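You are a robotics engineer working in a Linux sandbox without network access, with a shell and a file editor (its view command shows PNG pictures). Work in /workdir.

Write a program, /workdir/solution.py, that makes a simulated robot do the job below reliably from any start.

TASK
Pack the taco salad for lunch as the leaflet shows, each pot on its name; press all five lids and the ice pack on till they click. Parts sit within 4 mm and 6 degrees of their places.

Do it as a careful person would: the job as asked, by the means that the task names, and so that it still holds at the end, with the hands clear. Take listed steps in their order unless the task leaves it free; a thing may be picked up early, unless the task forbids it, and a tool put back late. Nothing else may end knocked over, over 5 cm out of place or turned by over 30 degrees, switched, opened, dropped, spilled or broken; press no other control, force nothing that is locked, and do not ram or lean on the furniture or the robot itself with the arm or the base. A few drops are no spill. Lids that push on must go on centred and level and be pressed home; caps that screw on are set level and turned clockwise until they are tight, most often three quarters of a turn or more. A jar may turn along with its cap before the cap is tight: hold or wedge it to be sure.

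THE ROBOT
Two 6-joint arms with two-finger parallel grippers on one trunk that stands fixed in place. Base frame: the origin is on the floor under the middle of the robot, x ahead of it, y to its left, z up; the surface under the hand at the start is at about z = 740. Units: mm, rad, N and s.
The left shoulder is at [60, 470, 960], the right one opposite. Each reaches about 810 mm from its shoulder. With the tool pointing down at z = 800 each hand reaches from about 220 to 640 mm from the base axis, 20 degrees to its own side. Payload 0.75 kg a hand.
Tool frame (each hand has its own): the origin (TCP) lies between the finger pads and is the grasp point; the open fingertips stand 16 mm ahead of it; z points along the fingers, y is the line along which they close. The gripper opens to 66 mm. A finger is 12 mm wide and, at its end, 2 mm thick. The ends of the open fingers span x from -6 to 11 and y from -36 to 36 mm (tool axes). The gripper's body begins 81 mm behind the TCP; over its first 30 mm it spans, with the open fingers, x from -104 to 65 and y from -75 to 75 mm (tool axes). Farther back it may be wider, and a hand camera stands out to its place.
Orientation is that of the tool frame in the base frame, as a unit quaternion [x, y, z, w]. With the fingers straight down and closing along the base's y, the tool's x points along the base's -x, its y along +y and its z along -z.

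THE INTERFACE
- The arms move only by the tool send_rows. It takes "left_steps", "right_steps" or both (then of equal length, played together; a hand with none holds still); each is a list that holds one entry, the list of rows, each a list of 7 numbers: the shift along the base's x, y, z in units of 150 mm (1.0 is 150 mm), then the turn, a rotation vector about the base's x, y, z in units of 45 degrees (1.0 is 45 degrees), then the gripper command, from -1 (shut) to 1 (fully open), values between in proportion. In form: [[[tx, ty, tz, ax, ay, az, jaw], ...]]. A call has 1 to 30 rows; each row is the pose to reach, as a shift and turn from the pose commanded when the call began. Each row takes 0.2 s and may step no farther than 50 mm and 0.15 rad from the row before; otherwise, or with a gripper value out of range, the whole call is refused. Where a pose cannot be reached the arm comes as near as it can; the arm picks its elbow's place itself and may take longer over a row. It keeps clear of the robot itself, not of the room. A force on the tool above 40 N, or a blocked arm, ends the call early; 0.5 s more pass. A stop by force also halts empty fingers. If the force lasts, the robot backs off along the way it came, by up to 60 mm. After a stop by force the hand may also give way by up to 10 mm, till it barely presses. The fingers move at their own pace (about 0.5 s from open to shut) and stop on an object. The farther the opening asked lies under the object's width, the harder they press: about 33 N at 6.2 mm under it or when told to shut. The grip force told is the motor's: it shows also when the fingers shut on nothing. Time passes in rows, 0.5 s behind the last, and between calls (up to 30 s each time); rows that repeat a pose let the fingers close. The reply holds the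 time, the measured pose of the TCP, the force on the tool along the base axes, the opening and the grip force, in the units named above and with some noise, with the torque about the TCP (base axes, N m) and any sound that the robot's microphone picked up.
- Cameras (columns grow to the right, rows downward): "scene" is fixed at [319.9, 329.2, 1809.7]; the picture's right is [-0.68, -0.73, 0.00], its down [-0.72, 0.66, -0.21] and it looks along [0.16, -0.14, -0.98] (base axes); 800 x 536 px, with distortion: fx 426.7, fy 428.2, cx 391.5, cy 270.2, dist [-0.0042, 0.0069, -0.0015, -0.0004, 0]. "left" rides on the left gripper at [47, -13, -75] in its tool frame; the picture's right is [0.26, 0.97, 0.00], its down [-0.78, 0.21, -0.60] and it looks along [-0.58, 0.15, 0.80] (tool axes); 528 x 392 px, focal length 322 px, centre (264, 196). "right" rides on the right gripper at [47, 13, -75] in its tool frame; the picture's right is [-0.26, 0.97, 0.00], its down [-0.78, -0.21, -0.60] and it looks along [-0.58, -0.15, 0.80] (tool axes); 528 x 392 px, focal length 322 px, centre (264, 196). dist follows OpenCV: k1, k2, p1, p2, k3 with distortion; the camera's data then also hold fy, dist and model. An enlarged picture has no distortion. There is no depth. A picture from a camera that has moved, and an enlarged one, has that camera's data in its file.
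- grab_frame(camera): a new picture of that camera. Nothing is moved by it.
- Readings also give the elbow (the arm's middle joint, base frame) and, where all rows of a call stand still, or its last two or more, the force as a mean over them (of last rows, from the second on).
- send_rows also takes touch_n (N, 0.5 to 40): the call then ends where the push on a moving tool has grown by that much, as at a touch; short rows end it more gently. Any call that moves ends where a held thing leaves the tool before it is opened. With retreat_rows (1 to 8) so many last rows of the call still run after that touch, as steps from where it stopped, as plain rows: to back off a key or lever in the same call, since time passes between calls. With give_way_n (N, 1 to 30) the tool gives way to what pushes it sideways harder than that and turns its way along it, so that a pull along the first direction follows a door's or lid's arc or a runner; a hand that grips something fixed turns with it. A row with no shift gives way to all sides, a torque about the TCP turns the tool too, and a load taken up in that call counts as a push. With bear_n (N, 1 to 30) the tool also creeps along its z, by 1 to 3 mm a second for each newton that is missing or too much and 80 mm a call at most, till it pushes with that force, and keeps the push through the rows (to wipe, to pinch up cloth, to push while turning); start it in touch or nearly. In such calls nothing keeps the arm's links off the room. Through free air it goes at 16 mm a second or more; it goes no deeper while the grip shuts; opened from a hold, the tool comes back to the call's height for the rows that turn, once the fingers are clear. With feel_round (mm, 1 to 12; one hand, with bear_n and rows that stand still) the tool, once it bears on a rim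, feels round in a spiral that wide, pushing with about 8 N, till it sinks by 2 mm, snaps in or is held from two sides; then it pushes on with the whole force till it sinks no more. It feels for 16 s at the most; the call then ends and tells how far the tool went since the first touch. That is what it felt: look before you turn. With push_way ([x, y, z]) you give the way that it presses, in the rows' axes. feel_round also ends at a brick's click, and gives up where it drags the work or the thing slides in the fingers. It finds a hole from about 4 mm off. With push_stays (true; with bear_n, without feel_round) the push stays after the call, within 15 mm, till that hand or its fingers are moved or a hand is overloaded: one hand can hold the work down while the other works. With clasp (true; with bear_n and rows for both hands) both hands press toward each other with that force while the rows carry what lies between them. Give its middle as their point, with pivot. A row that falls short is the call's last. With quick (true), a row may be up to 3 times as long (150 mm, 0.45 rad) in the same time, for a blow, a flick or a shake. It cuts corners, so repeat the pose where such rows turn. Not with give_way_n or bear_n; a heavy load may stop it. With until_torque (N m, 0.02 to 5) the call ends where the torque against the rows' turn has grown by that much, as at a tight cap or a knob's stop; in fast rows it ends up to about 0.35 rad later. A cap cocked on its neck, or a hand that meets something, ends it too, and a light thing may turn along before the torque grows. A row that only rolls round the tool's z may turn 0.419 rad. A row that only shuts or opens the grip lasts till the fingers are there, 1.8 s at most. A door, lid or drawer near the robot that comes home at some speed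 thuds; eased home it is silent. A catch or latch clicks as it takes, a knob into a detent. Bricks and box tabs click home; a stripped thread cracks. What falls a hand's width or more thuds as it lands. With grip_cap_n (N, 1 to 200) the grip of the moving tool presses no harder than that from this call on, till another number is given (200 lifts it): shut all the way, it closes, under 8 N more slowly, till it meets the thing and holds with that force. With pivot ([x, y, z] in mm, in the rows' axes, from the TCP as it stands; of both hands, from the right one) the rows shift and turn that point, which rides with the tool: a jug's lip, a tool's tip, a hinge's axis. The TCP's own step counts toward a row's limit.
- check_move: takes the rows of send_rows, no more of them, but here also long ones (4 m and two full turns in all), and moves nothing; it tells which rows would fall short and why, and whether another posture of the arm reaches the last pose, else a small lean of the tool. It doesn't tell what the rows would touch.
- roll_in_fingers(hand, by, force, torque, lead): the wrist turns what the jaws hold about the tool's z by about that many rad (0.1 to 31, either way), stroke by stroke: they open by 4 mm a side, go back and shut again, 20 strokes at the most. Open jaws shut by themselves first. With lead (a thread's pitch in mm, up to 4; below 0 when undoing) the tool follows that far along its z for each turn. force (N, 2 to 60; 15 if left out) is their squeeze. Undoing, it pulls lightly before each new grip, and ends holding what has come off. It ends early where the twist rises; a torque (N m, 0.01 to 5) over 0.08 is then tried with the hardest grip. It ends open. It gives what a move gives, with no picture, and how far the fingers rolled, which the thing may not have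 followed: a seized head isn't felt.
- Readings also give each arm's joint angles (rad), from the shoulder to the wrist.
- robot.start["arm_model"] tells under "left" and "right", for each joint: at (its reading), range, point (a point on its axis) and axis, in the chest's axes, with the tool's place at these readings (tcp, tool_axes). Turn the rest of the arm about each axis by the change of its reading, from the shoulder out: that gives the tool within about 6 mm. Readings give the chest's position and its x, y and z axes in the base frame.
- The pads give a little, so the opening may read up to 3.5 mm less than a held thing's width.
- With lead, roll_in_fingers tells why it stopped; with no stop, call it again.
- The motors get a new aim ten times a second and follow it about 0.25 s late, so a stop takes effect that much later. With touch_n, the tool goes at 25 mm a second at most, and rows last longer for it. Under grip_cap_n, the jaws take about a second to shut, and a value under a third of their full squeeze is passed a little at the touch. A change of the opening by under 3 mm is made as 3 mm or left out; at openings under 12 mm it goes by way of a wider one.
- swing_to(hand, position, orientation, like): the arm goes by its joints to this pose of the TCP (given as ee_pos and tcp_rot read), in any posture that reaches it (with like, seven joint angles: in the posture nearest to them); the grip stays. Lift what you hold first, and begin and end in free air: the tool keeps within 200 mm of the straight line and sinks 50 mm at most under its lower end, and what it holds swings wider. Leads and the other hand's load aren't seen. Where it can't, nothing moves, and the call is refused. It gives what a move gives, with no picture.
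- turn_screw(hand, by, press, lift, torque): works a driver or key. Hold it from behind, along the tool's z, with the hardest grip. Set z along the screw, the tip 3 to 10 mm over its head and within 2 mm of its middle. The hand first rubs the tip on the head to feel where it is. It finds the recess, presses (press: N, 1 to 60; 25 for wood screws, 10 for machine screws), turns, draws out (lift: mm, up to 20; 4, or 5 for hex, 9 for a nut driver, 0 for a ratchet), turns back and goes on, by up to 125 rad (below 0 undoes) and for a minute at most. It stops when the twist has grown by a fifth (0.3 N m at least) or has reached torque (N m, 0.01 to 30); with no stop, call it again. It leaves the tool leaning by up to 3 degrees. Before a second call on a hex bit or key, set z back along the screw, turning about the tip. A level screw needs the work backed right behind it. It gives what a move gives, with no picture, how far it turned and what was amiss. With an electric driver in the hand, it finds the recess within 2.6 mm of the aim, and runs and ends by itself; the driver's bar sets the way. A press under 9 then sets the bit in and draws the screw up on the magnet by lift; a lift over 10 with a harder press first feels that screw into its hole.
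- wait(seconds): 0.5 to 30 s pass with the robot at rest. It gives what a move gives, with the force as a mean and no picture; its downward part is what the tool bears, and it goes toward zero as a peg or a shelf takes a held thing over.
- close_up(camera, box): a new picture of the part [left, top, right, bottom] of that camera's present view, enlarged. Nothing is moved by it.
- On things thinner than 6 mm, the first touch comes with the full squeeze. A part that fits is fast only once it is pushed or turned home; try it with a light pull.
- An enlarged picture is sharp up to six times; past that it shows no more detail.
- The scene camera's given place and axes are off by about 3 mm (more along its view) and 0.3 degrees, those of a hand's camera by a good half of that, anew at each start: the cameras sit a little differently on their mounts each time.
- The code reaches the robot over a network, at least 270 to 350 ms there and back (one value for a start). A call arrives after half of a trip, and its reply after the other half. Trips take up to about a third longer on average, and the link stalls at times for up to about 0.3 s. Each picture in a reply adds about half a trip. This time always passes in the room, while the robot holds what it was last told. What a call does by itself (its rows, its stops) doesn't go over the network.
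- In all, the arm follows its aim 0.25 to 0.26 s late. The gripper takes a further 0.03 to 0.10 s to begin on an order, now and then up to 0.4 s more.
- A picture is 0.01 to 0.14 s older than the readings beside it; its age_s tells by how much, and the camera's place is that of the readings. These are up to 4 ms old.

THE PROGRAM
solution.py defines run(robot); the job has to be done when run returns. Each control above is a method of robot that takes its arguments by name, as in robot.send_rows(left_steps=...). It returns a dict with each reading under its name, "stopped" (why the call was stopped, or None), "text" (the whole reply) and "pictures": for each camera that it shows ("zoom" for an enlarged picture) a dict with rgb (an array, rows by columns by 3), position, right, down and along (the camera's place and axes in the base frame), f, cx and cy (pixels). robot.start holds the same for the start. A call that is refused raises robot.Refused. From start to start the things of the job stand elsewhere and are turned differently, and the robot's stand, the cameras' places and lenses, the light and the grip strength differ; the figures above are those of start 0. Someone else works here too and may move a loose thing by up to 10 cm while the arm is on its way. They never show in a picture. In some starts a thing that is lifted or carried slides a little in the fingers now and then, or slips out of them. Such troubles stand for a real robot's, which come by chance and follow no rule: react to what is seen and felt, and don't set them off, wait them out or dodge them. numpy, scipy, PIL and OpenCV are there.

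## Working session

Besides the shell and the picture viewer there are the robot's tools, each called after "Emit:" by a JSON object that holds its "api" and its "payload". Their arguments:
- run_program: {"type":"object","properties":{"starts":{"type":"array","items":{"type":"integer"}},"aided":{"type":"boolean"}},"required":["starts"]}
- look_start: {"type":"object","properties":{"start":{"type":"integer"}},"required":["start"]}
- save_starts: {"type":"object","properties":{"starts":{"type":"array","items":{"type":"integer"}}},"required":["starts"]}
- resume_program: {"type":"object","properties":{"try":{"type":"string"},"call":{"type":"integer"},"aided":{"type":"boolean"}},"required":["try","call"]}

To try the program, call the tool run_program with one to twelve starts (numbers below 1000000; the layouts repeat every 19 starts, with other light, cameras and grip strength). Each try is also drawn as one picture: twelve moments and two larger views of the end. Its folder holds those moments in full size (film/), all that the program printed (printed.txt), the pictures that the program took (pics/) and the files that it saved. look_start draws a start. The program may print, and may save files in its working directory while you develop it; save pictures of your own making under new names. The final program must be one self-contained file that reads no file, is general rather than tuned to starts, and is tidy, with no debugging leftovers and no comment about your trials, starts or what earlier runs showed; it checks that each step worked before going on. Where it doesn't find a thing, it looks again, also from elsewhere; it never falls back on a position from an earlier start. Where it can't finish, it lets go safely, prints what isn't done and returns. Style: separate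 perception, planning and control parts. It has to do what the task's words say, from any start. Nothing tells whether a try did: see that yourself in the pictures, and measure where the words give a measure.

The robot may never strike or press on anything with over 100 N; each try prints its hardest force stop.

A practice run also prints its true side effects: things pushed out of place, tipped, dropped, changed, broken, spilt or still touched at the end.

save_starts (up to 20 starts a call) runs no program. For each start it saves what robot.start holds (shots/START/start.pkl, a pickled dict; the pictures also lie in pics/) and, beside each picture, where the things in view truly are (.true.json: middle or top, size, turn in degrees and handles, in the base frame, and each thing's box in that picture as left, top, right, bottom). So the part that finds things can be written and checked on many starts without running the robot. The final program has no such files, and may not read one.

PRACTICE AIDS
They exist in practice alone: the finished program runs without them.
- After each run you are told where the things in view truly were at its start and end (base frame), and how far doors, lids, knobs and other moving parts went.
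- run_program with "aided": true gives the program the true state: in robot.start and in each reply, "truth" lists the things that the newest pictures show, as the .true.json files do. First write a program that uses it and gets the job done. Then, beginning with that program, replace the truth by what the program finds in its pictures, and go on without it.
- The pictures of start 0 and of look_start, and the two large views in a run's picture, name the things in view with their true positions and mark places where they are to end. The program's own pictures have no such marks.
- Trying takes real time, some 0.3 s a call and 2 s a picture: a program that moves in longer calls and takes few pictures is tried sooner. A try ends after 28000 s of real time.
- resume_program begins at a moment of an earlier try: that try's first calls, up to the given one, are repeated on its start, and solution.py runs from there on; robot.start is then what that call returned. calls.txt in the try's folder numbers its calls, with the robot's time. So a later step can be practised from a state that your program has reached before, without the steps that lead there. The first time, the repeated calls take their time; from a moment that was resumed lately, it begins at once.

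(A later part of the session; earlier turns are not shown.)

```bash
cd /workdir && ls -la . src runs && cat build.sh
```

```text
.:
total 108
drwxr-xr-x  9 agent agent  4096 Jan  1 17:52 .
drwxr-xr-x 22 root  root   4096 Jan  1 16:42 ..
drwxr-xr-x  2 agent agent  4096 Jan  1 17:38 __pycache__
-rw-r--r--  1 agent agent  5453 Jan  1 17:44 bat.py
-rwxr-xr-x  1 agent agent   306 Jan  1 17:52 build.sh
-rw-r--r--  1 agent agent 33733 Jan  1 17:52 core.py
-rw-r--r--  1 agent agent  2421 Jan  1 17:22 explib.py
-rw-r--r--  1 agent agent  1311 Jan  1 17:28 kin0.py
drwxr-xr-x  2 agent agent  4096 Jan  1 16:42 pics
drwxr-xr-x 10 agent agent  4096 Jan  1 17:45 runs
-rw-r--r--  1 agent agent  1063 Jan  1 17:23 sheet.py
drwxr-xr-x 21 agent agent  4096 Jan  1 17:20 shots
-rw-r--r--  1 agent agent  1238 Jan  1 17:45 solution.py
drwxr-xr-x  2 agent agent  4096 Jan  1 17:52 src
drwxr-xr-x  3 agent agent  4096 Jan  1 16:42 start0
drwxr-xr-x  2 agent agent  4096 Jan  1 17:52 tmp
-rw-r--r--  1 agent agent  1627 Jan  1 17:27 vis0.py

runs:
total 40
drwxr-xr-x 10 agent agent 4096 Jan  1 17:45 .
drwxr-xr-x  9 agent agent 4096 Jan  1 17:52 ..
drwxr-xr-x  4 agent agent 4096 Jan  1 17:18 001_start0
drwxr-xr-x  4 agent agent 4096 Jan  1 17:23 003_start0
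drwxr-xr-x  4 agent agent 4096 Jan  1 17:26 004_start16
drwxr-xr-x  4 agent agent 4096 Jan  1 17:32 005_start16
drwxr-xr-x  4 agent agent 4096 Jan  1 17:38 006_start16
drwxr-xr-x  4 agent agent 4096 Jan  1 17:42 007_start10
drwxr-xr-x  4 agent agent 4096 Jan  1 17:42 007_start5
drwxr-xr-x  4 agent agent 4096 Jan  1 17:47 008_start10

src:
total 44
drwxr-xr-x 2 agent agent  4096 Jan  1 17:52 .
drwxr-xr-x 9 agent agent  4096 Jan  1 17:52 ..
-rw-r--r-- 1 agent agent  3897 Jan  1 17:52 10_geometry.py
-rw-r--r-- 1 agent agent  7594 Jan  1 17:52 20_shapes.py
-rw-r--r-- 1 agent agent  7600 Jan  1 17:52 30_fitting.py
-rw-r--r-- 1 agent agent 14642 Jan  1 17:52 50_control.py
#!/bin/bash
# ./build.sh            -> final solution.py ; ./build.sh dev exp.py -> with logging and an experiment
cd /workdir; cat src/*.py > core.py
if [ "$1" = dev ]; then cat core.py dev.py $2 > solution.py; else cp core.py solution.py; fi
python3 -c "import ast;ast.parse(open('solution.py').read())"
```

```bash
cd /workdir && cat src/10_geometry.py src/20_shapes.py
```

```text
import itertools
from dataclasses import dataclass, field

import cv2
import numpy as np
from scipy.ndimage import maximum_filter1d
from scipy.spatial.transform import Rotation

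# =====================================================================================================
# Geometry. Poses are 4 x 4 matrices, in mm and rad.
# =====================================================================================================

X, Y, Z = np.eye(3)
DEG = np.pi / 180


def turn(vector):
    """The rotation matrix of a rotation vector."""
    return cv2.Rodrigues(np.asarray(vector, float))[0]


def turn_vector(matrix):
    return Rotation.from_matrix(matrix).as_rotvec()


def pose_of(position=(0, 0, 0), rotation=np.eye(3)):
    pose = np.eye(4)
    pose[:3, :3], pose[:3, 3] = rotation, position
    return pose


def flat_pose(position, yaw=0.0):
    return pose_of(position, turn(Z * yaw))


def inverse(pose):
    return pose_of(-pose[:3, :3].T @ pose[:3, 3], pose[:3, :3].T)


def carry(pose, points):
    return np.asarray(points, float) @ pose[:3, :3].T + pose[:3, 3]


def nudged(pose, step):
    """The pose shifted by step[:3] and turned about its own origin by step[3:], in the outer axes."""
    return pose_of(pose[:3, 3] + step[:3], turn(step[3:]) @ pose[:3, :3])


def step_between(first, second):
    return np.r_[second[:3, 3] - first[:3, 3], turn_vector(second[:3, :3] @ first[:3, :3].T)]


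def raised(pose, height):
    return pose_of(pose[:3, 3] + Z * height, pose[:3, :3])


def yaw_of(pose):
    return np.arctan2(pose[1, 0] - pose[0, 1], pose[0, 0] + pose[1, 1])


def tilt_of(pose):
    return np.arccos(np.clip(pose[2, 2], -1, 1))


def levelled(pose):
    return flat_pose(pose[:3, 3], yaw_of(pose))


def apart(first, second):
    """The horizontal distance between two poses."""
    return np.linalg.norm(first[:2, 3] - second[:2, 3])


def unit(vectors):
    return vectors / np.maximum(np.linalg.norm(vectors, axis=-1, keepdims=True), 1e-9)


def wrapped(angle, period=2 * np.pi):
    return (angle + period / 2) % period - period / 2


def angle_about(axis, first, second):
    """The turn about the axis that takes the first vector nearest to the second."""
    return np.arctan2(axis @ np.cross(first, second), first @ second - (axis @ first) * (axis @ second))


def angle_between(first, second):
    return np.arccos(np.clip(unit(first) @ unit(second), -1, 1))


def orthonormal(matrix):
    left, _, right = np.linalg.svd(np.asarray(matrix, float))
    return left @ right


def spread_of(sideways, height, tilt, yaw):
    """The covariance of a pose step, from standard deviations in mm and degrees."""
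    return np.diag(np.square([sideways, sideways, height, tilt * DEG, tilt * DEG, yaw * DEG]))


def outline(half_x, half_y, radius, z, centre=(0, 0), spacing=4.0):
    """Points and outward normals round a level rounded rectangle; a circle if all three sizes agree."""
    core = np.array([half_x - radius, half_y - radius])
    points, normals = [], []
    for quarter, signs in enumerate([(1, 1), (-1, 1), (-1, -1), (1, -1)]):
        corner = core * signs
        count = int(round(radius * np.pi / 2 / spacing))
        for angle in (quarter + (np.arange(count) + 0.5) / max(count, 1)) * np.pi / 2:
            normals.append([np.cos(angle), np.sin(angle)])
            points.append(corner + radius * np.array(normals[-1]))
        normal = np.round([np.cos((quarter + 1) * np.pi / 2), np.sin((quarter + 1) * np.pi / 2)])
        length = 2 * core[quarter % 2]
        count = int(round(length / spacing))
        for share in (np.arange(count) + 0.5) / max(count, 1):
            normals.append(normal)
            points.append(corner + radius * normal + share * length * np.array([-normal[1], normal[0]]))
    points = np.array(points) + centre
    return np.c_[points, np.full(len(points), z)], np.c_[normals, np.zeros(len(points))]


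# =====================================================================================================
# The parts and the hand: their sizes and the edges that a camera sees of them.
# A part's frame lies in the middle of its underside, with x along its length.
# =====================================================================================================

TABLE = 740.0
BOARD = 7.0
HAND_CAMERA = {
    'left': pose_of([47, -12.6, -75], orthonormal([[0.2569, -0.7759, -0.5761], [0.9664, 0.2061, 0.1534], [0, -0.5962, 0.8028]])),
    'right': pose_of([47, 12.6, -75], orthonormal([[-0.2569, -0.7759, -0.5761], [0.9664, -0.2061, -0.1534], [0, -0.5962, 0.8028]])),
}
FINGER_END = np.array([3.5, 0, 16.0])       # the middle between the fingertips, in the tool frame


@dataclass
class Edges:
    """Points on an edge. The sign tells whether the channel rises or falls outward (0: either); with a
    width the edge is a thin line, and the sign tells whether it is light or dark."""
    points: np.ndarray
    outward: np.ndarray
    along: np.ndarray
    channel: str
    sign: int
    contrast: float
    width: float = 0.0


def level_edges(contour, keep, *look):
    points, outward = contour
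    keep = np.broadcast_to(keep, len(points))
    return Edges(points[keep], outward[keep], np.cross(Z, outward[keep]), *look)


def straight_edges(start, end, outward, count, *look):
    start, end = np.array(start, float), np.array(end, float)
    points = start + (end - start) * ((np.arange(count) + 0.5) / count)[:, None]
    return Edges(points, np.tile(outward, (count, 1)), np.tile(unit(end - start), (count, 1)), *look)


def facing(contour, eye):
    """The cosine between a wall's outward normal and the way to the eye."""
    return np.sum(unit(eye - contour[0]) * contour[1], 1)


def side_edges(radius, low, high, eye, count, *look):
    """The two sides of an upright cylinder, as the eye sees them."""
    distance = np.hypot(*eye[:2])
    if distance < 1.3 * radius:
        return []
    angles = np.arctan2(eye[1], eye[0]) + np.arccos(radius / distance) * np.array([1, -1])
    return [straight_edges(radius * normal + Z * low, radius * normal + Z * high, normal, count, *look)
            for normal in np.c_[np.cos(angles), np.sin(angles), [0, 0]]]


def finger_hulls(opening):
    hulls = []
    for side in (1, -1):
        blade = [[x, y, z] for z, xs, thick in ((16, (-2, 9), 2.5), (-44, (-14, 22), 25)) for x in xs for y in (0, thick)]
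        carriage = [[x, y, z] for x, z in ((21, -38), (21, -55), (-20, -38), (-20, -55), (12, -29)) for y in (3, 65)]
        hulls += [(np.array(hull) + Y * opening / 2) * [1, side, 1] for hull in (blade, carriage)]
    return hulls


class Fingers:
    """The open fingers, in the tool frame."""

    def __init__(self, opening):
        self.half = opening / 2

    def edges(self, eye):
        edges = []
        for side in (1, -1):
            y = side * self.half
            edges += [straight_edges([-1.45, y, 16], [8.4, y, 16], -side * Y, 6, 'light', 1, 20),
                      straight_edges([-1.45, y, 16], [-9.85, y, -24], -X - side * Y, 14, 'light', 1, 20),
                      straight_edges([8.4, y + side * 1.3, 16], [16.6, y + side * 18.15, -24], X + Z, 14, 'light', 1, 20)]
        return edges


class Shape:
    """A part, bounded by a rounded box."""
    half = (0.0, 0.0)
    corner = 0.0
    height = 0.0

    def contour(self, z, inset=0.0, spacing=5.0):
        return outline(self.half[0] - inset, self.half[1] - inset, max(self.corner - inset, 0), z, spacing=spacing)

    def hulls(self, pose):
        return [carry(pose, np.vstack([self.contour(z, spacing=8)[0] for z in (0, self.height)]))]

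    def silhouette(self, eye, low, high, *look, spacing=5.0):
        """The outline against the background: the top edge on the far side, the bottom one on the near."""
        top, bottom = self.contour(high, spacing=spacing), self.contour(low, spacing=spacing)
        return [level_edges(top, facing(top, eye) < 0, *look), level_edges(bottom, facing(bottom, eye) > 0.1, *look)]


class Holder(Shape):
    half, corner, height = (95.5, 75.5), 10.5, 2.2
    wells = np.array([[-55, 42], [55, 42], [-55, -42], [55, -42]], float)
    ring_inner, ring_outer, ring_top = 23.5, 26.9, 11.6
    label_half, label_shift, label_z = (21.2, 7.8), 3.0, 2.8

    def __init__(self, in_tub=False):
        self.in_tub = in_tub

    def edges(self, eye):
        edges = self.silhouette(eye, 0, self.height, 'light', 1, 12, spacing=7)
        for well in self.wells:
            label = outline(*self.label_half, 0, self.label_z, well + [0, self.label_shift])
            over_ring = label[0] + (eye - label[0]) * (self.ring_top - self.label_z) / (eye[2] - self.label_z)
            open_view = np.linalg.norm(over_ring[:, :2] - well, axis=1) < self.ring_inner - 1
            inner = outline(*[self.ring_inner] * 3, self.ring_top, well, 7)
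            outer = outline(*[self.ring_outer] * 3, self.ring_top, well, 7)
            foot = outline(*[self.ring_outer] * 3, self.height, well, 7)
            edges += [level_edges(label, open_view, 'light', -1, 25),
                      level_edges(inner, facing(inner, eye) < -0.2, 'light', 1, 4),
                      level_edges(outer, facing(outer, eye) > 0.2, 'light', -1, 4),
                      level_edges(foot, facing(foot, eye) > 0.2, 'light', 1, 4)]
        return edges


class TubLid(Shape):
    half, corner, height = (104.0, 84.0), 13.3, 11.1
    frame_half, frame_corner, frame_wall, frame_top = (58.45, 26.65), 7.5, 3.0, 21.2

    def frame(self, z, inset=0.0):
        return outline(self.frame_half[0] - inset, self.frame_half[1] - inset, self.frame_corner - inset, z)

    def edges(self, eye):
        top = self.contour(self.height)
        edges = self.silhouette(eye, 0, self.height, 'orange', -1, 15)
        edges.append(level_edges(top, facing(top, eye) > 0.2, 'light', -1, 6))
        for z, sign in ((self.frame_top, -1), (self.height, 1)):
            outer, inner = self.frame(z), self.frame(z, self.frame_wall)
            edges += [level_edges(outer, facing(outer, eye) > 0.2, 'light', sign, 5),
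                      level_edges(inner, facing(inner, eye) < -0.2, 'light', -sign, 5)]
        return edges


class PotLid(Shape):
    half, corner, height = (27.0, 27.0), 27.0, 12.0

    def edges(self, eye):
        top, bottom = self.contour(self.height, spacing=2.5), self.contour(0, spacing=4)
        return [level_edges(top, True, 'blue', -1, 15),
                level_edges(bottom, facing(bottom, eye) > 0.25, 'light', 0, 10)]


class Pot(Shape):
    half, corner, height = (23.0, 23.0), 23.0, 42.0
    wall, foot_radius, foot_z = 1.6, 23.0, 0.0

    def edges(self, eye):
        rim, foot = self.contour(self.height, self.wall / 2, 2.5), outline(*[self.foot_radius] * 3, self.foot_z, spacing=2.5)
        return [level_edges(rim, True, 'blue', 1, 3, self.wall),
                level_edges(foot, facing(foot, eye) > 0.05, 'blue', -1, 6),
                *side_edges(self.half[0], 3, self.height - 3, eye, 10, 'blue', -1, 6)]


class IcePack(Shape):
    half, corner, height = (55.0, 23.0), 4.0, 23.0
    low, high = 2.0, 20.0

    def edges(self, eye):
        return self.silhouette(eye, self.low, self.high, 'clear', -1, 15, spacing=3)


class Tub(Shape):
    half, corner, height = (100.0, 80.0), 12.0, 90.0
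    wall = 2.0
    salad_half, salad_top = (92.0, 72.0), 30.0

    def edges(self, eye):
        rim = self.contour(self.height, self.wall / 2)
        return [level_edges(rim, True, 'blue', 1, 3, self.wall)]
```

```bash
cd /workdir && cat src/30_fitting.py src/50_control.py
```

```text
# =====================================================================================================
# Perception: pictures, and fitting a part's edges to them
# =====================================================================================================

CHANNELS = {
    'light': lambda r, g, b: (r + g + b) / 3,
    'blue': lambda r, g, b: b,
    'clear': lambda r, g, b: 200 * (b - r) / (r + b + 20),
    'orange': lambda r, g, b: 400 * (r - g) / (r + g + 20),
    'teal': lambda r, g, b: 200 * (g - r) / (r + g + 20),
    'leaf': lambda r, g, b: 200 * (g - b) / (g + b + 20) + 400 * (g - r) / (r + g + 20),
}


class Picture:
    """An undistorted picture with its camera's pose, and the hulls that are known to block its view."""

    def __init__(self, shot, pose):
        self.rgb = np.asarray(shot['rgb'])
        self.pose = pose
        self.focal = shot['f']
        self.centre = np.array([shot['cx'], shot['cy']]) - 0.5
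        self.blocked = np.zeros(self.rgb.shape[:2], np.uint8)
        self._channels = {}

    def channel(self, name):
        if name not in self._channels:
            smooth = cv2.GaussianBlur(self.rgb.astype(np.float32), (0, 0), 0.7)
            self._channels[name] = CHANNELS[name](*cv2.split(smooth))
        return self._channels[name]

    def project(self, points):
        local = (points - self.pose[:3, 3]) @ self.pose[:3, :3]
        return self.focal * local[..., :2] / np.maximum(local[..., 2:], 2.0) + self.centre

    def mask_of(self, hulls, margin):
        """The blocked pixels, with those of these hulls (arrays of points) and a margin in mm round them."""
        mask = self.blocked.copy()
        for hull in hulls:
            depth = (hull - self.pose[:3, 3]) @ self.pose[:3, 2]
            if depth.max() > 10:
                polygon = cv2.convexHull(np.clip(self.project(hull), -2e4, 2e4).astype(np.int32))
                cv2.fillConvexPoly(mask, polygon, 1)
                cv2.polylines(mask, [polygon], True, 1, int(2 * margin * self.focal / depth.max()) + 3)
        return mask

    def shows(self, pixels, mask):
        height, width = mask.shape
        inside = np.all((pixels > 2) & (pixels < [width - 3, height - 3]), axis=-1)
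        columns, rows = np.moveaxis(np.where(inside[..., None], pixels, 0).astype(int), -1, 0)
        return inside & (mask[rows, columns] == 0)


def sample(image, pixels):
    pixels = pixels.astype(np.float32)
    return cv2.remap(image, pixels[..., 0], pixels[..., 1], cv2.INTER_LINEAR, borderMode=cv2.BORDER_REPLICATE)


@dataclass
class Fit:
    """A pose found in a picture, what the picture says about it, and how well the edges bear it out."""
    pose: np.ndarray
    information: np.ndarray = field(default_factory=lambda: np.zeros((6, 6)))
    found: int = 0
    sought: int = 0

    @property
    def support(self):
        return self.found / max(self.sought, 1)


def edge_responses(picture, shape, pose, mask, offsets):
    """For each visible edge point: the edge's strength at these pixel offsets across it, and how a pose
    step moves it across."""
    eye = carry(inverse(pose), picture.pose[:3, 3])
    responses, slopes = [np.zeros((0, len(offsets)))], [np.zeros((0, 6))]
    for edges in shape.edges(eye):
        points = carry(pose, edges.points)
        pixels = picture.project(points)
        seen = picture.shows(pixels, mask) & ((points - picture.pose[:3, 3]) @ picture.pose[:3, 2] > 20)
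        if not seen.any():
            continue
        points, pixels = points[seen], pixels[seen]
        gain = np.stack([picture.project(points + 0.1 * axis) - pixels for axis in (X, Y, Z)], -1) * 10
        along = unit(np.einsum('nij,nj->ni', gain, edges.along[seen] @ pose[:3, :3].T))
        across = along[:, ::-1] * [1, -1]
        outward = np.einsum('ni,nij,nj->n', across, gain, edges.outward[seen] @ pose[:3, :3].T)
        across *= np.where(outward < 0, -1, 1)[:, None]
        slope = np.einsum('ni,nij->nj', across, gain)
        line = pixels[:, None] + offsets[:, None] * across[:, None]
        image = picture.channel(edges.channel)

        def level(shift):
            shifted = line + np.reshape(shift, (-1, 1, 1)) * across[:, None]
            return sum(sample(image, shifted + k * along[:, None]) for k in (-2, -1, 0, 1, 2)) / 5

        if edges.width:
            gap = edges.width * np.linalg.norm(slope, axis=1) / 2 + 1.5
            response = level(0.0) - (level(gap) + level(-gap)) / 2
        else:
            response = level(1.0) - level(-1.0)
        response = response * edges.sign if edges.sign else np.abs(response)
        responses.append(np.where(picture.shows(line, mask), response / edges.contrast, 0))
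        slopes.append(np.c_[slope, np.cross(points - pose[:3, 3], slope)])
    return np.vstack(responses), np.vstack(slopes)


def search_step(response, slopes, offsets, start, spread):
    """The pose step that puts most edge points on edges, by a narrowing random search."""
    random = np.random.default_rng(0)
    merit = np.clip(response, 0, None)
    merit = merit / (merit + 1)
    stiffness = np.linalg.inv(spread)
    rows = np.arange(len(merit))
    steps = np.vstack([np.zeros(6), start + random.normal(size=(1500, 6)) @ np.linalg.cholesky(spread).T])
    for slack in (5, 3, 2, 1, 0):
        wide = maximum_filter1d(merit, 2 * slack + 1) + maximum_filter1d(merit, slack | 1)
        wide[:, [0, -1]] = 0
        columns = np.clip(np.rint(steps @ slopes.T - offsets[0]), 0, len(offsets) - 1).astype(int)
        score = wide[rows, columns].mean(1) - 0.004 * np.sum((steps - start) @ stiffness * (steps - start), 1)
        best = steps[np.argsort(-score)[:25]]
        near = np.linalg.inv(slopes.T @ slopes / len(slopes) / (0.4 * slack + 0.2) ** 2 + 4 * stiffness)
        steps = np.vstack([best, np.repeat(best, 30, 0) + random.normal(size=(750, 6)) @ np.linalg.cholesky(near).T])
    return best[0]


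def fit_pose(picture, shape, guess, spread, hulls=(), margin=1.5):
    """Fit the shape's edges to the picture, starting from a guess with this covariance."""
    mask = picture.mask_of(hulls, margin)
    pose = guess
    for reach in (36, 12):
        offsets = np.arange(-reach, reach + 1.0)
        response, slopes = edge_responses(picture, shape, pose, mask, offsets)
        if len(slopes) < 8:
            return Fit(guess)
        pose = nudged(pose, search_step(response, slopes, offsets, step_between(pose, guess), spread))
    stiffness = np.linalg.inv(spread)
    offsets = np.arange(-3.5, 3.6, 0.5)
    for tolerance in (1.5, 1.0, 0.7):
        response, slopes = edge_responses(picture, shape, pose, mask, offsets)
        if len(slopes) < 8:
            return Fit(guess)
        peaks = 1 + np.argmax((response * np.exp(-(offsets / (3 * tolerance)) ** 2))[:, 1:-1], 1)
        before, peak, after = (response[np.arange(len(peaks)), peaks + k] for k in (-1, 0, 1))
        shifts = offsets[peaks] + 0.5 * np.clip((before - after) / np.minimum(2 * (before + after) - 4 * peak, -1e-6), -1, 1)
        strength = np.where(peak > 0.5, np.minimum(peak, 1.5) / 1.5, 0)
        home, step = step_between(pose, guess), np.zeros(6)
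        for _ in range(6):
            misses = shifts - slopes @ step
            weights = strength / (1 + (misses / tolerance) ** 2) ** 2
            information = slopes.T @ (slopes * weights[:, None])
            step = np.linalg.solve(information + stiffness, slopes.T @ (weights * shifts) + stiffness @ home)
        pose = nudged(pose, step)
    return Fit(pose, information, int(np.sum((np.abs(misses) < 1.2) & (peak > 0.7))), len(misses))


# =====================================================================================================
# Control: kinematics, the error of the readings, and motion that allows for the joints' friction
# =====================================================================================================

JOINTS = [0, 1, 3, 4, 5, 6]         # the entries of the joint readings that move
FULL_OPENING = 66.0
JOINT_PLAY = np.array([3.3, 14, 8.5, 2, 6.5, 3]) / 1000     # how far a joint trails its command, rad
JOINT_STIFFNESS = np.array([250, 350, 300, 80, 120, 40]) * 1000.0   # N mm / rad
ENCODER_STEP = 0.0015
LEAST_BEND = 0.42                   # of the elbow
LEAST_WRIST_BEND = 0.12


class Trouble(Exception):
    """A step went wrong in a way that may be mended by looking again and repeating it."""


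class Chain:
    """Forward and inverse kinematics of an arm, from the robot's own model of it."""

    def __init__(self, model, chest):
        self.home = np.array(model['at'])[JOINTS]
        self.limits = np.array(model['range'])[JOINTS]
        self.points = carry(chest, model['point'])[JOINTS]
        self.axes = unit(np.array(model['axis'])[JOINTS] @ chest[:3, :3].T)
        self.tool = chest @ pose_of(model['tcp'], orthonormal(np.transpose(model['tool_axes'])))
        self.shoulder = self.points[1]

    def links(self, joints):
        link = np.eye(4)
        for point, axis, angle in zip(self.points, self.axes, joints - self.home):
            rotation = turn(axis * angle)
            link = link @ pose_of(point - rotation @ point, rotation)
            yield link

    def forward(self, joints):
        return list(self.links(joints))[-1] @ self.tool

    def jacobian(self, joints):
        links = list(self.links(joints))
        tip = (links[-1] @ self.tool)[:3, 3]
        axes = np.array([link[:3, :3] @ axis for link, axis in zip(links, self.axes)])
        points = np.array([carry(link, point) for link, point in zip(links, self.points)])
        return np.c_[np.cross(axes, tip - points), axes].T

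    def solve(self, pose):
        """The elbow-up joint angles of a pose, or None if it is beyond the arm's length."""
        axes = self.axes
        upper, fore = self.points[2] - self.shoulder, self.points[4] - self.points[2]
        motion = pose @ inverse(self.tool)
        wrist = carry(motion, self.points[4]) - self.shoulder
        cosine = (wrist @ wrist - upper @ upper - fore @ fore) / (2 * np.linalg.norm(upper) * np.linalg.norm(fore))
        if abs(cosine) >= 1:
            return None
        change = np.zeros(6)
        change[0] = angle_about(axes[0], upper + fore, wrist)
        change[2] = np.arccos(cosine) - angle_between(upper, fore)
        waist, elbow = turn(axes[0] * change[0]), turn(axes[2] * change[2])
        change[1] = angle_about(axes[1], upper + elbow @ fore, waist.T @ wrist)
        rest = (waist @ turn(axes[1] * change[1]) @ elbow).T @ motion[:3, :3]
        forearm, hand = axes[3] * np.sign(axes[3] @ fore), axes[5] * np.sign(axes[5] @ self.tool[:3, 2])
        change[4] = angle_between(forearm, rest @ hand) - angle_between(forearm, hand)
        pitch = turn(axes[4] * change[4])
        change[3] = angle_about(axes[3], pitch @ hand, rest @ hand)
        change[5] = turn_vector((turn(axes[3] * change[3]) @ pitch).T @ rest) @ axes[5]
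        return wrapped(self.home + change)

    def comfortable(self, joints):
        """Whether these angles keep clear of the joints' ends and of the singular postures."""
        return bool(joints is not None and np.all(joints > self.limits[:, 0] + 0.12)
                    and np.all(joints < self.limits[:, 1] - 0.12)
                    and joints[2] > LEAST_BEND and joints[4] > LEAST_WRIST_BEND and abs(joints[3]) < 1.45)


class ReadingError:
    """How the hand truly stands against its readings, learnt from pictures by a Kalman filter.

    The parameters: a shift in the base frame, a shift in the tool frame, offsets of the six joints, and
    further offsets of the joints that only turn the hand.
    """

    def __init__(self, chain):
        self.chain = chain
        self.values = np.zeros(18)
        self.spread = np.diag(np.square(np.r_[4, 4, 4, 2, 2, 2, np.full(6, 0.6 * DEG),
                                              np.array([0.3, 0.5, 0.5, 4, 4, 5]) * DEG]))

    def step(self, joints, values=None):
        """The pose step from the read pose of the hand to the true one."""
        values = self.values if values is None else values
        read = self.chain.forward(joints)
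        position = self.chain.forward(joints + values[6:12])[:3, 3] + values[:3] + read[:3, :3] @ values[3:6]
        return step_between(read, pose_of(position, self.chain.forward(joints + values[6:12] + values[12:])[:3, :3]))

    def effect(self, joints, point):
        """How each parameter moves something that rides with the hand at this point."""
        base = self.step(joints)
        slopes = np.transpose([(self.step(joints, self.values + 1e-4 * axis) - base) / 1e-4 for axis in np.eye(18)])
        lever = point - self.chain.forward(joints)[:3, 3]
        slopes[:3] += np.cross(slopes[3:].T, lever).T
        return slopes

    def spread_at(self, joints, point):
        slopes = self.effect(joints, point)
        return slopes @ self.spread @ slopes.T + spread_of(0.5, 0.4, 0.15, 0.15)

    def learn(self, joints, fit, truth, truth_spread):
        """Update from a part that was seen at fit.pose and is known to stand at the truth."""
        slopes = self.effect(joints, fit.pose[:3, 3])
        noise = np.linalg.inv(fit.information + np.linalg.inv(spread_of(50, 50, 30, 30)))
        noise = 2 * noise + truth_spread + spread_of(0.5, 0.4, 0.15, 0.15)
        gain = self.spread @ slopes.T @ np.linalg.inv(slopes @ self.spread @ slopes.T + noise)
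        self.values = self.values + gain @ step_between(fit.pose, truth)
        self.spread = self.spread - gain @ slopes @ self.spread
        self.spread = (self.spread + self.spread.T) / 2


class Friction:
    """Each joint comes to rest at command + bias - play * direction; both are tracked as the arm moves."""

    def __init__(self):
        self.state = np.c_[[0, 0.015, 0, 0, 0, 0], JOINT_PLAY]
        self.spread = np.array([np.diag([0.01 ** 2, (0.3 * play + 0.001) ** 2]) for play in JOINT_PLAY])

    def lead(self, directions):
        """How far the command has to be ahead of the joints for them to move in these directions."""
        return self.state[:, 1] * directions - self.state[:, 0]

    def learn(self, lags, directions, slid, travel):
        for joint, (lag, direction) in enumerate(zip(lags, directions)):
            self.spread[joint] += np.diag([0.0004 ** 2 + (0.015 * travel) ** 2, 0.0001 ** 2])
            bias, play = self.state[joint]
            if not slid[joint]:
                if abs(lag - bias) <= play:
                    continue
                direction = np.sign(bias - lag)
            slope = np.array([1.0, -direction])
            gain = self.spread[joint] @ slope / (slope @ self.spread[joint] @ slope + 0.0015 ** 2)
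            self.state[joint] += gain * (lag - slope @ self.state[joint])
            self.state[joint, 1] = np.clip(self.state[joint, 1], 0.3 * JOINT_PLAY[joint], 3 * JOINT_PLAY[joint])
            self.spread[joint] -= np.outer(gain, slope @ self.spread[joint])


class Arm:
    """One arm. All poses given to it or asked of it are true poses of the hand, as far as they are known."""

    def __init__(self, robot, side):
        self.robot, self.side = robot, side
        start = robot.start
        self.chain = Chain(start['arm_model'][side], pose_of(start['chest position'], np.transpose(start['chest axes'])))
        self.error = ReadingError(self.chain)
        self.friction = Friction()
        self.mount = HAND_CAMERA[side]
        self.jaw = FULL_OPENING
        self.take(start)
        self.command = self.reading

    def take(self, reply):
        def value(name):
            return reply[f'{self.side}_{name}']

        self.reading = pose_of(value('ee_pos'), Rotation.from_quat(value('tcp_rot')).as_matrix())
        solved = self.chain.solve(self.reading)
        read = np.array(value('joint angles'))[JOINTS]
        self.joints = solved if solved is not None and np.abs(solved - read).max() < 0.02 else read
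        self.opening = value('gripper_width')
        self.force = np.array(reply.get(f'{self.side}_mean force', value('force')))
        self.heard = 'click' in reply['text']

    @property
    def pose(self):
        return nudged(self.reading, self.error.step(self.joints))

    def joints_for(self, pose, rounds=3):
        """The joint readings at which the hand truly has this pose, or None."""
        joints = self.chain.solve(nudged(pose, -self.error.step(self.joints)))
        for _ in range(rounds):
            if joints is not None:
                joints = self.chain.solve(nudged(pose, -self.error.step(joints)))
        return joints

    def reaches(self, pose):
        return self.chain.comfortable(self.joints_for(pose, 1))

    def photograph(self, zoom=1.0):
        """A picture from the hand camera, with the fingers masked."""
        if zoom > 1:
            half = np.array([264, 196]) / zoom
            centre = np.array([264, half[1]])
            box = [int(value) for value in np.r_[centre - half, centre + half]]
            shot = self.robot.close_up(camera=self.side, box=box)['pictures']['zoom']
        else:
            shot = self.robot.grab_frame(camera=self.side)['pictures'][self.side]
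        picture = Picture(shot, self.pose @ self.mount)
        picture.blocked = picture.mask_of([carry(self.pose, hull) for hull in finger_hulls(self.opening)], 1.0)
        return picture

    def send(self, commands, **options):
        """Play these joint commands as rows, splitting steps that are too long for one."""
        poses, last = [], self.command
        for pose in map(self.chain.forward, commands):
            step = step_between(last, pose)
            count = int(max(np.linalg.norm(step[:3]) / 48, np.linalg.norm(step[3:]) / 0.145)) + 1
            poses += [nudged(last, step * (k + 1) / count) for k in range(count)]
            last = pose
        jaw = float(np.clip(2 * self.jaw / FULL_OPENING - 1, -1, 1))
        heard = False
        for batch in np.array_split(poses, len(poses) // 24 + 1):
            steps = [step_between(self.command, pose) / np.repeat([150, 45 * DEG], 3) for pose in batch]
            reply = self.robot.send_rows(**{f'{self.side}_steps': [[[*map(float, step), jaw] for step in steps]]}, **options)
            self.take(reply)
            self.heard = heard = heard or self.heard
            self.command = batch[-1]
            if reply['stopped'] or 'out of reach' in reply['text']:
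                self.command = self.chain.forward(self.joints + self.friction.lead(0))
                self.friction.spread[:, 0, 0] += 0.02 ** 2
                raise Trouble(f'the {self.side} arm stopped: {reply["stopped"] or "out of reach"}')

    def follow(self, path, learn=True):
        """Move the joints along this path, leading each by its friction, and leave them at rest."""
        start = anchor = self.joints
        commands, directions = [], np.zeros(6)
        for joints in path:
            moving = np.abs(joints - anchor) > 0.5 * ENCODER_STEP
            directions = np.where(moving, np.sign(joints - anchor), directions)
            anchor = np.where(moving, joints, anchor)
            commands.append(joints + self.friction.lead(directions))
        resting = path[-1] + self.friction.lead(0.3 * directions)
        self.send(commands + [commands[-1]] * 2 + [resting] * 2)
        if learn:
            slid = (directions != 0) & (np.abs(self.joints - start) > 1.5 * ENCODER_STEP)
            self.friction.learn(self.joints - commands[-1], directions, slid, np.abs(path[-1] - start)[:3].max())

    def path_to(self, poses):
        path = [self.joints_for(pose) for pose in poses]
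        if any(joints is None or np.any(np.clip(joints, *self.chain.limits.T) != joints) or joints[2] < 0.25 for joints in path):
            raise Trouble(f'the {self.side} arm cannot reach that far')
        return path

    def line(self, goal, pace=15.0, learn=True):
        """Move straight to the goal, by about `pace` mm a row."""
        start = self.pose
        step = step_between(start, goal)
        count = int(max(np.linalg.norm(step[:3]), 200 * np.linalg.norm(step[3:])) / pace) + 1
        self.follow(self.path_to([nudged(start, step * (k + 1) / count) for k in range(count)]), learn)

    def travel(self, goal):
        """Swing round the shoulder to the goal, no lower than the lower end of the way."""
        start, (first, last) = self.pose, (self.joints, self.path_to([goal])[0])
        length = max(np.linalg.norm(goal[:3, 3] - start[:3, 3]) / 28, np.abs(last - first).max() / 0.09)
        shares = (1 - np.cos(np.linspace(0, np.pi, int(1.3 * length) + 3)[1:])) / 2
        path = []
        for share in shares:
            joints = first + share * (last - first)
            height = nudged(self.chain.forward(joints), self.error.step(joints))[2, 3]
            sag = start[2, 3] + share * (goal[2, 3] - start[2, 3]) - height
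            lifted = self.chain.solve(raised(self.chain.forward(joints), max(sag, 0)))
            path.append(lifted if self.chain.comfortable(lifted) and np.abs(lifted - joints).max() < 0.3 else joints)
        self.follow(path[:-1] + [last])

    def settle(self, goal, tolerance=0.7, tries=4):
        """Correct the hand's pose till it is within the tolerance (mm) of the goal."""
        for _ in range(tries):
            step = step_between(self.pose, goal)
            if np.linalg.norm(step[:3]) < tolerance and np.linalg.norm(step[3:]) < tolerance * 0.7 * DEG:
                break
            self.line(goal, pace=8)

    def set_jaw(self, opening, **options):
        self.jaw = opening
        self.send([self.chain.solve(self.command)] * 4, **options)

    def park(self):
        """Swing out to the arm's own side, clear of the table. This also makes the command known again."""
        pose = pose_of(self.chain.shoulder + [215, 30 * np.sign(self.chain.shoulder[1]), 70], np.diag([-1.0, 1, -1]))
        like = np.zeros(7)
        like[JOINTS] = self.chain.solve(pose)
        self.take(self.robot.swing_to(hand=self.side, position=pose[:3, 3].tolist(), like=like.tolist(),
                                      orientation=Rotation.from_matrix(pose[:3, :3]).as_quat().tolist()))
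        self.command = pose
        self.friction.spread[:, 0, 0] += 0.005 ** 2
```

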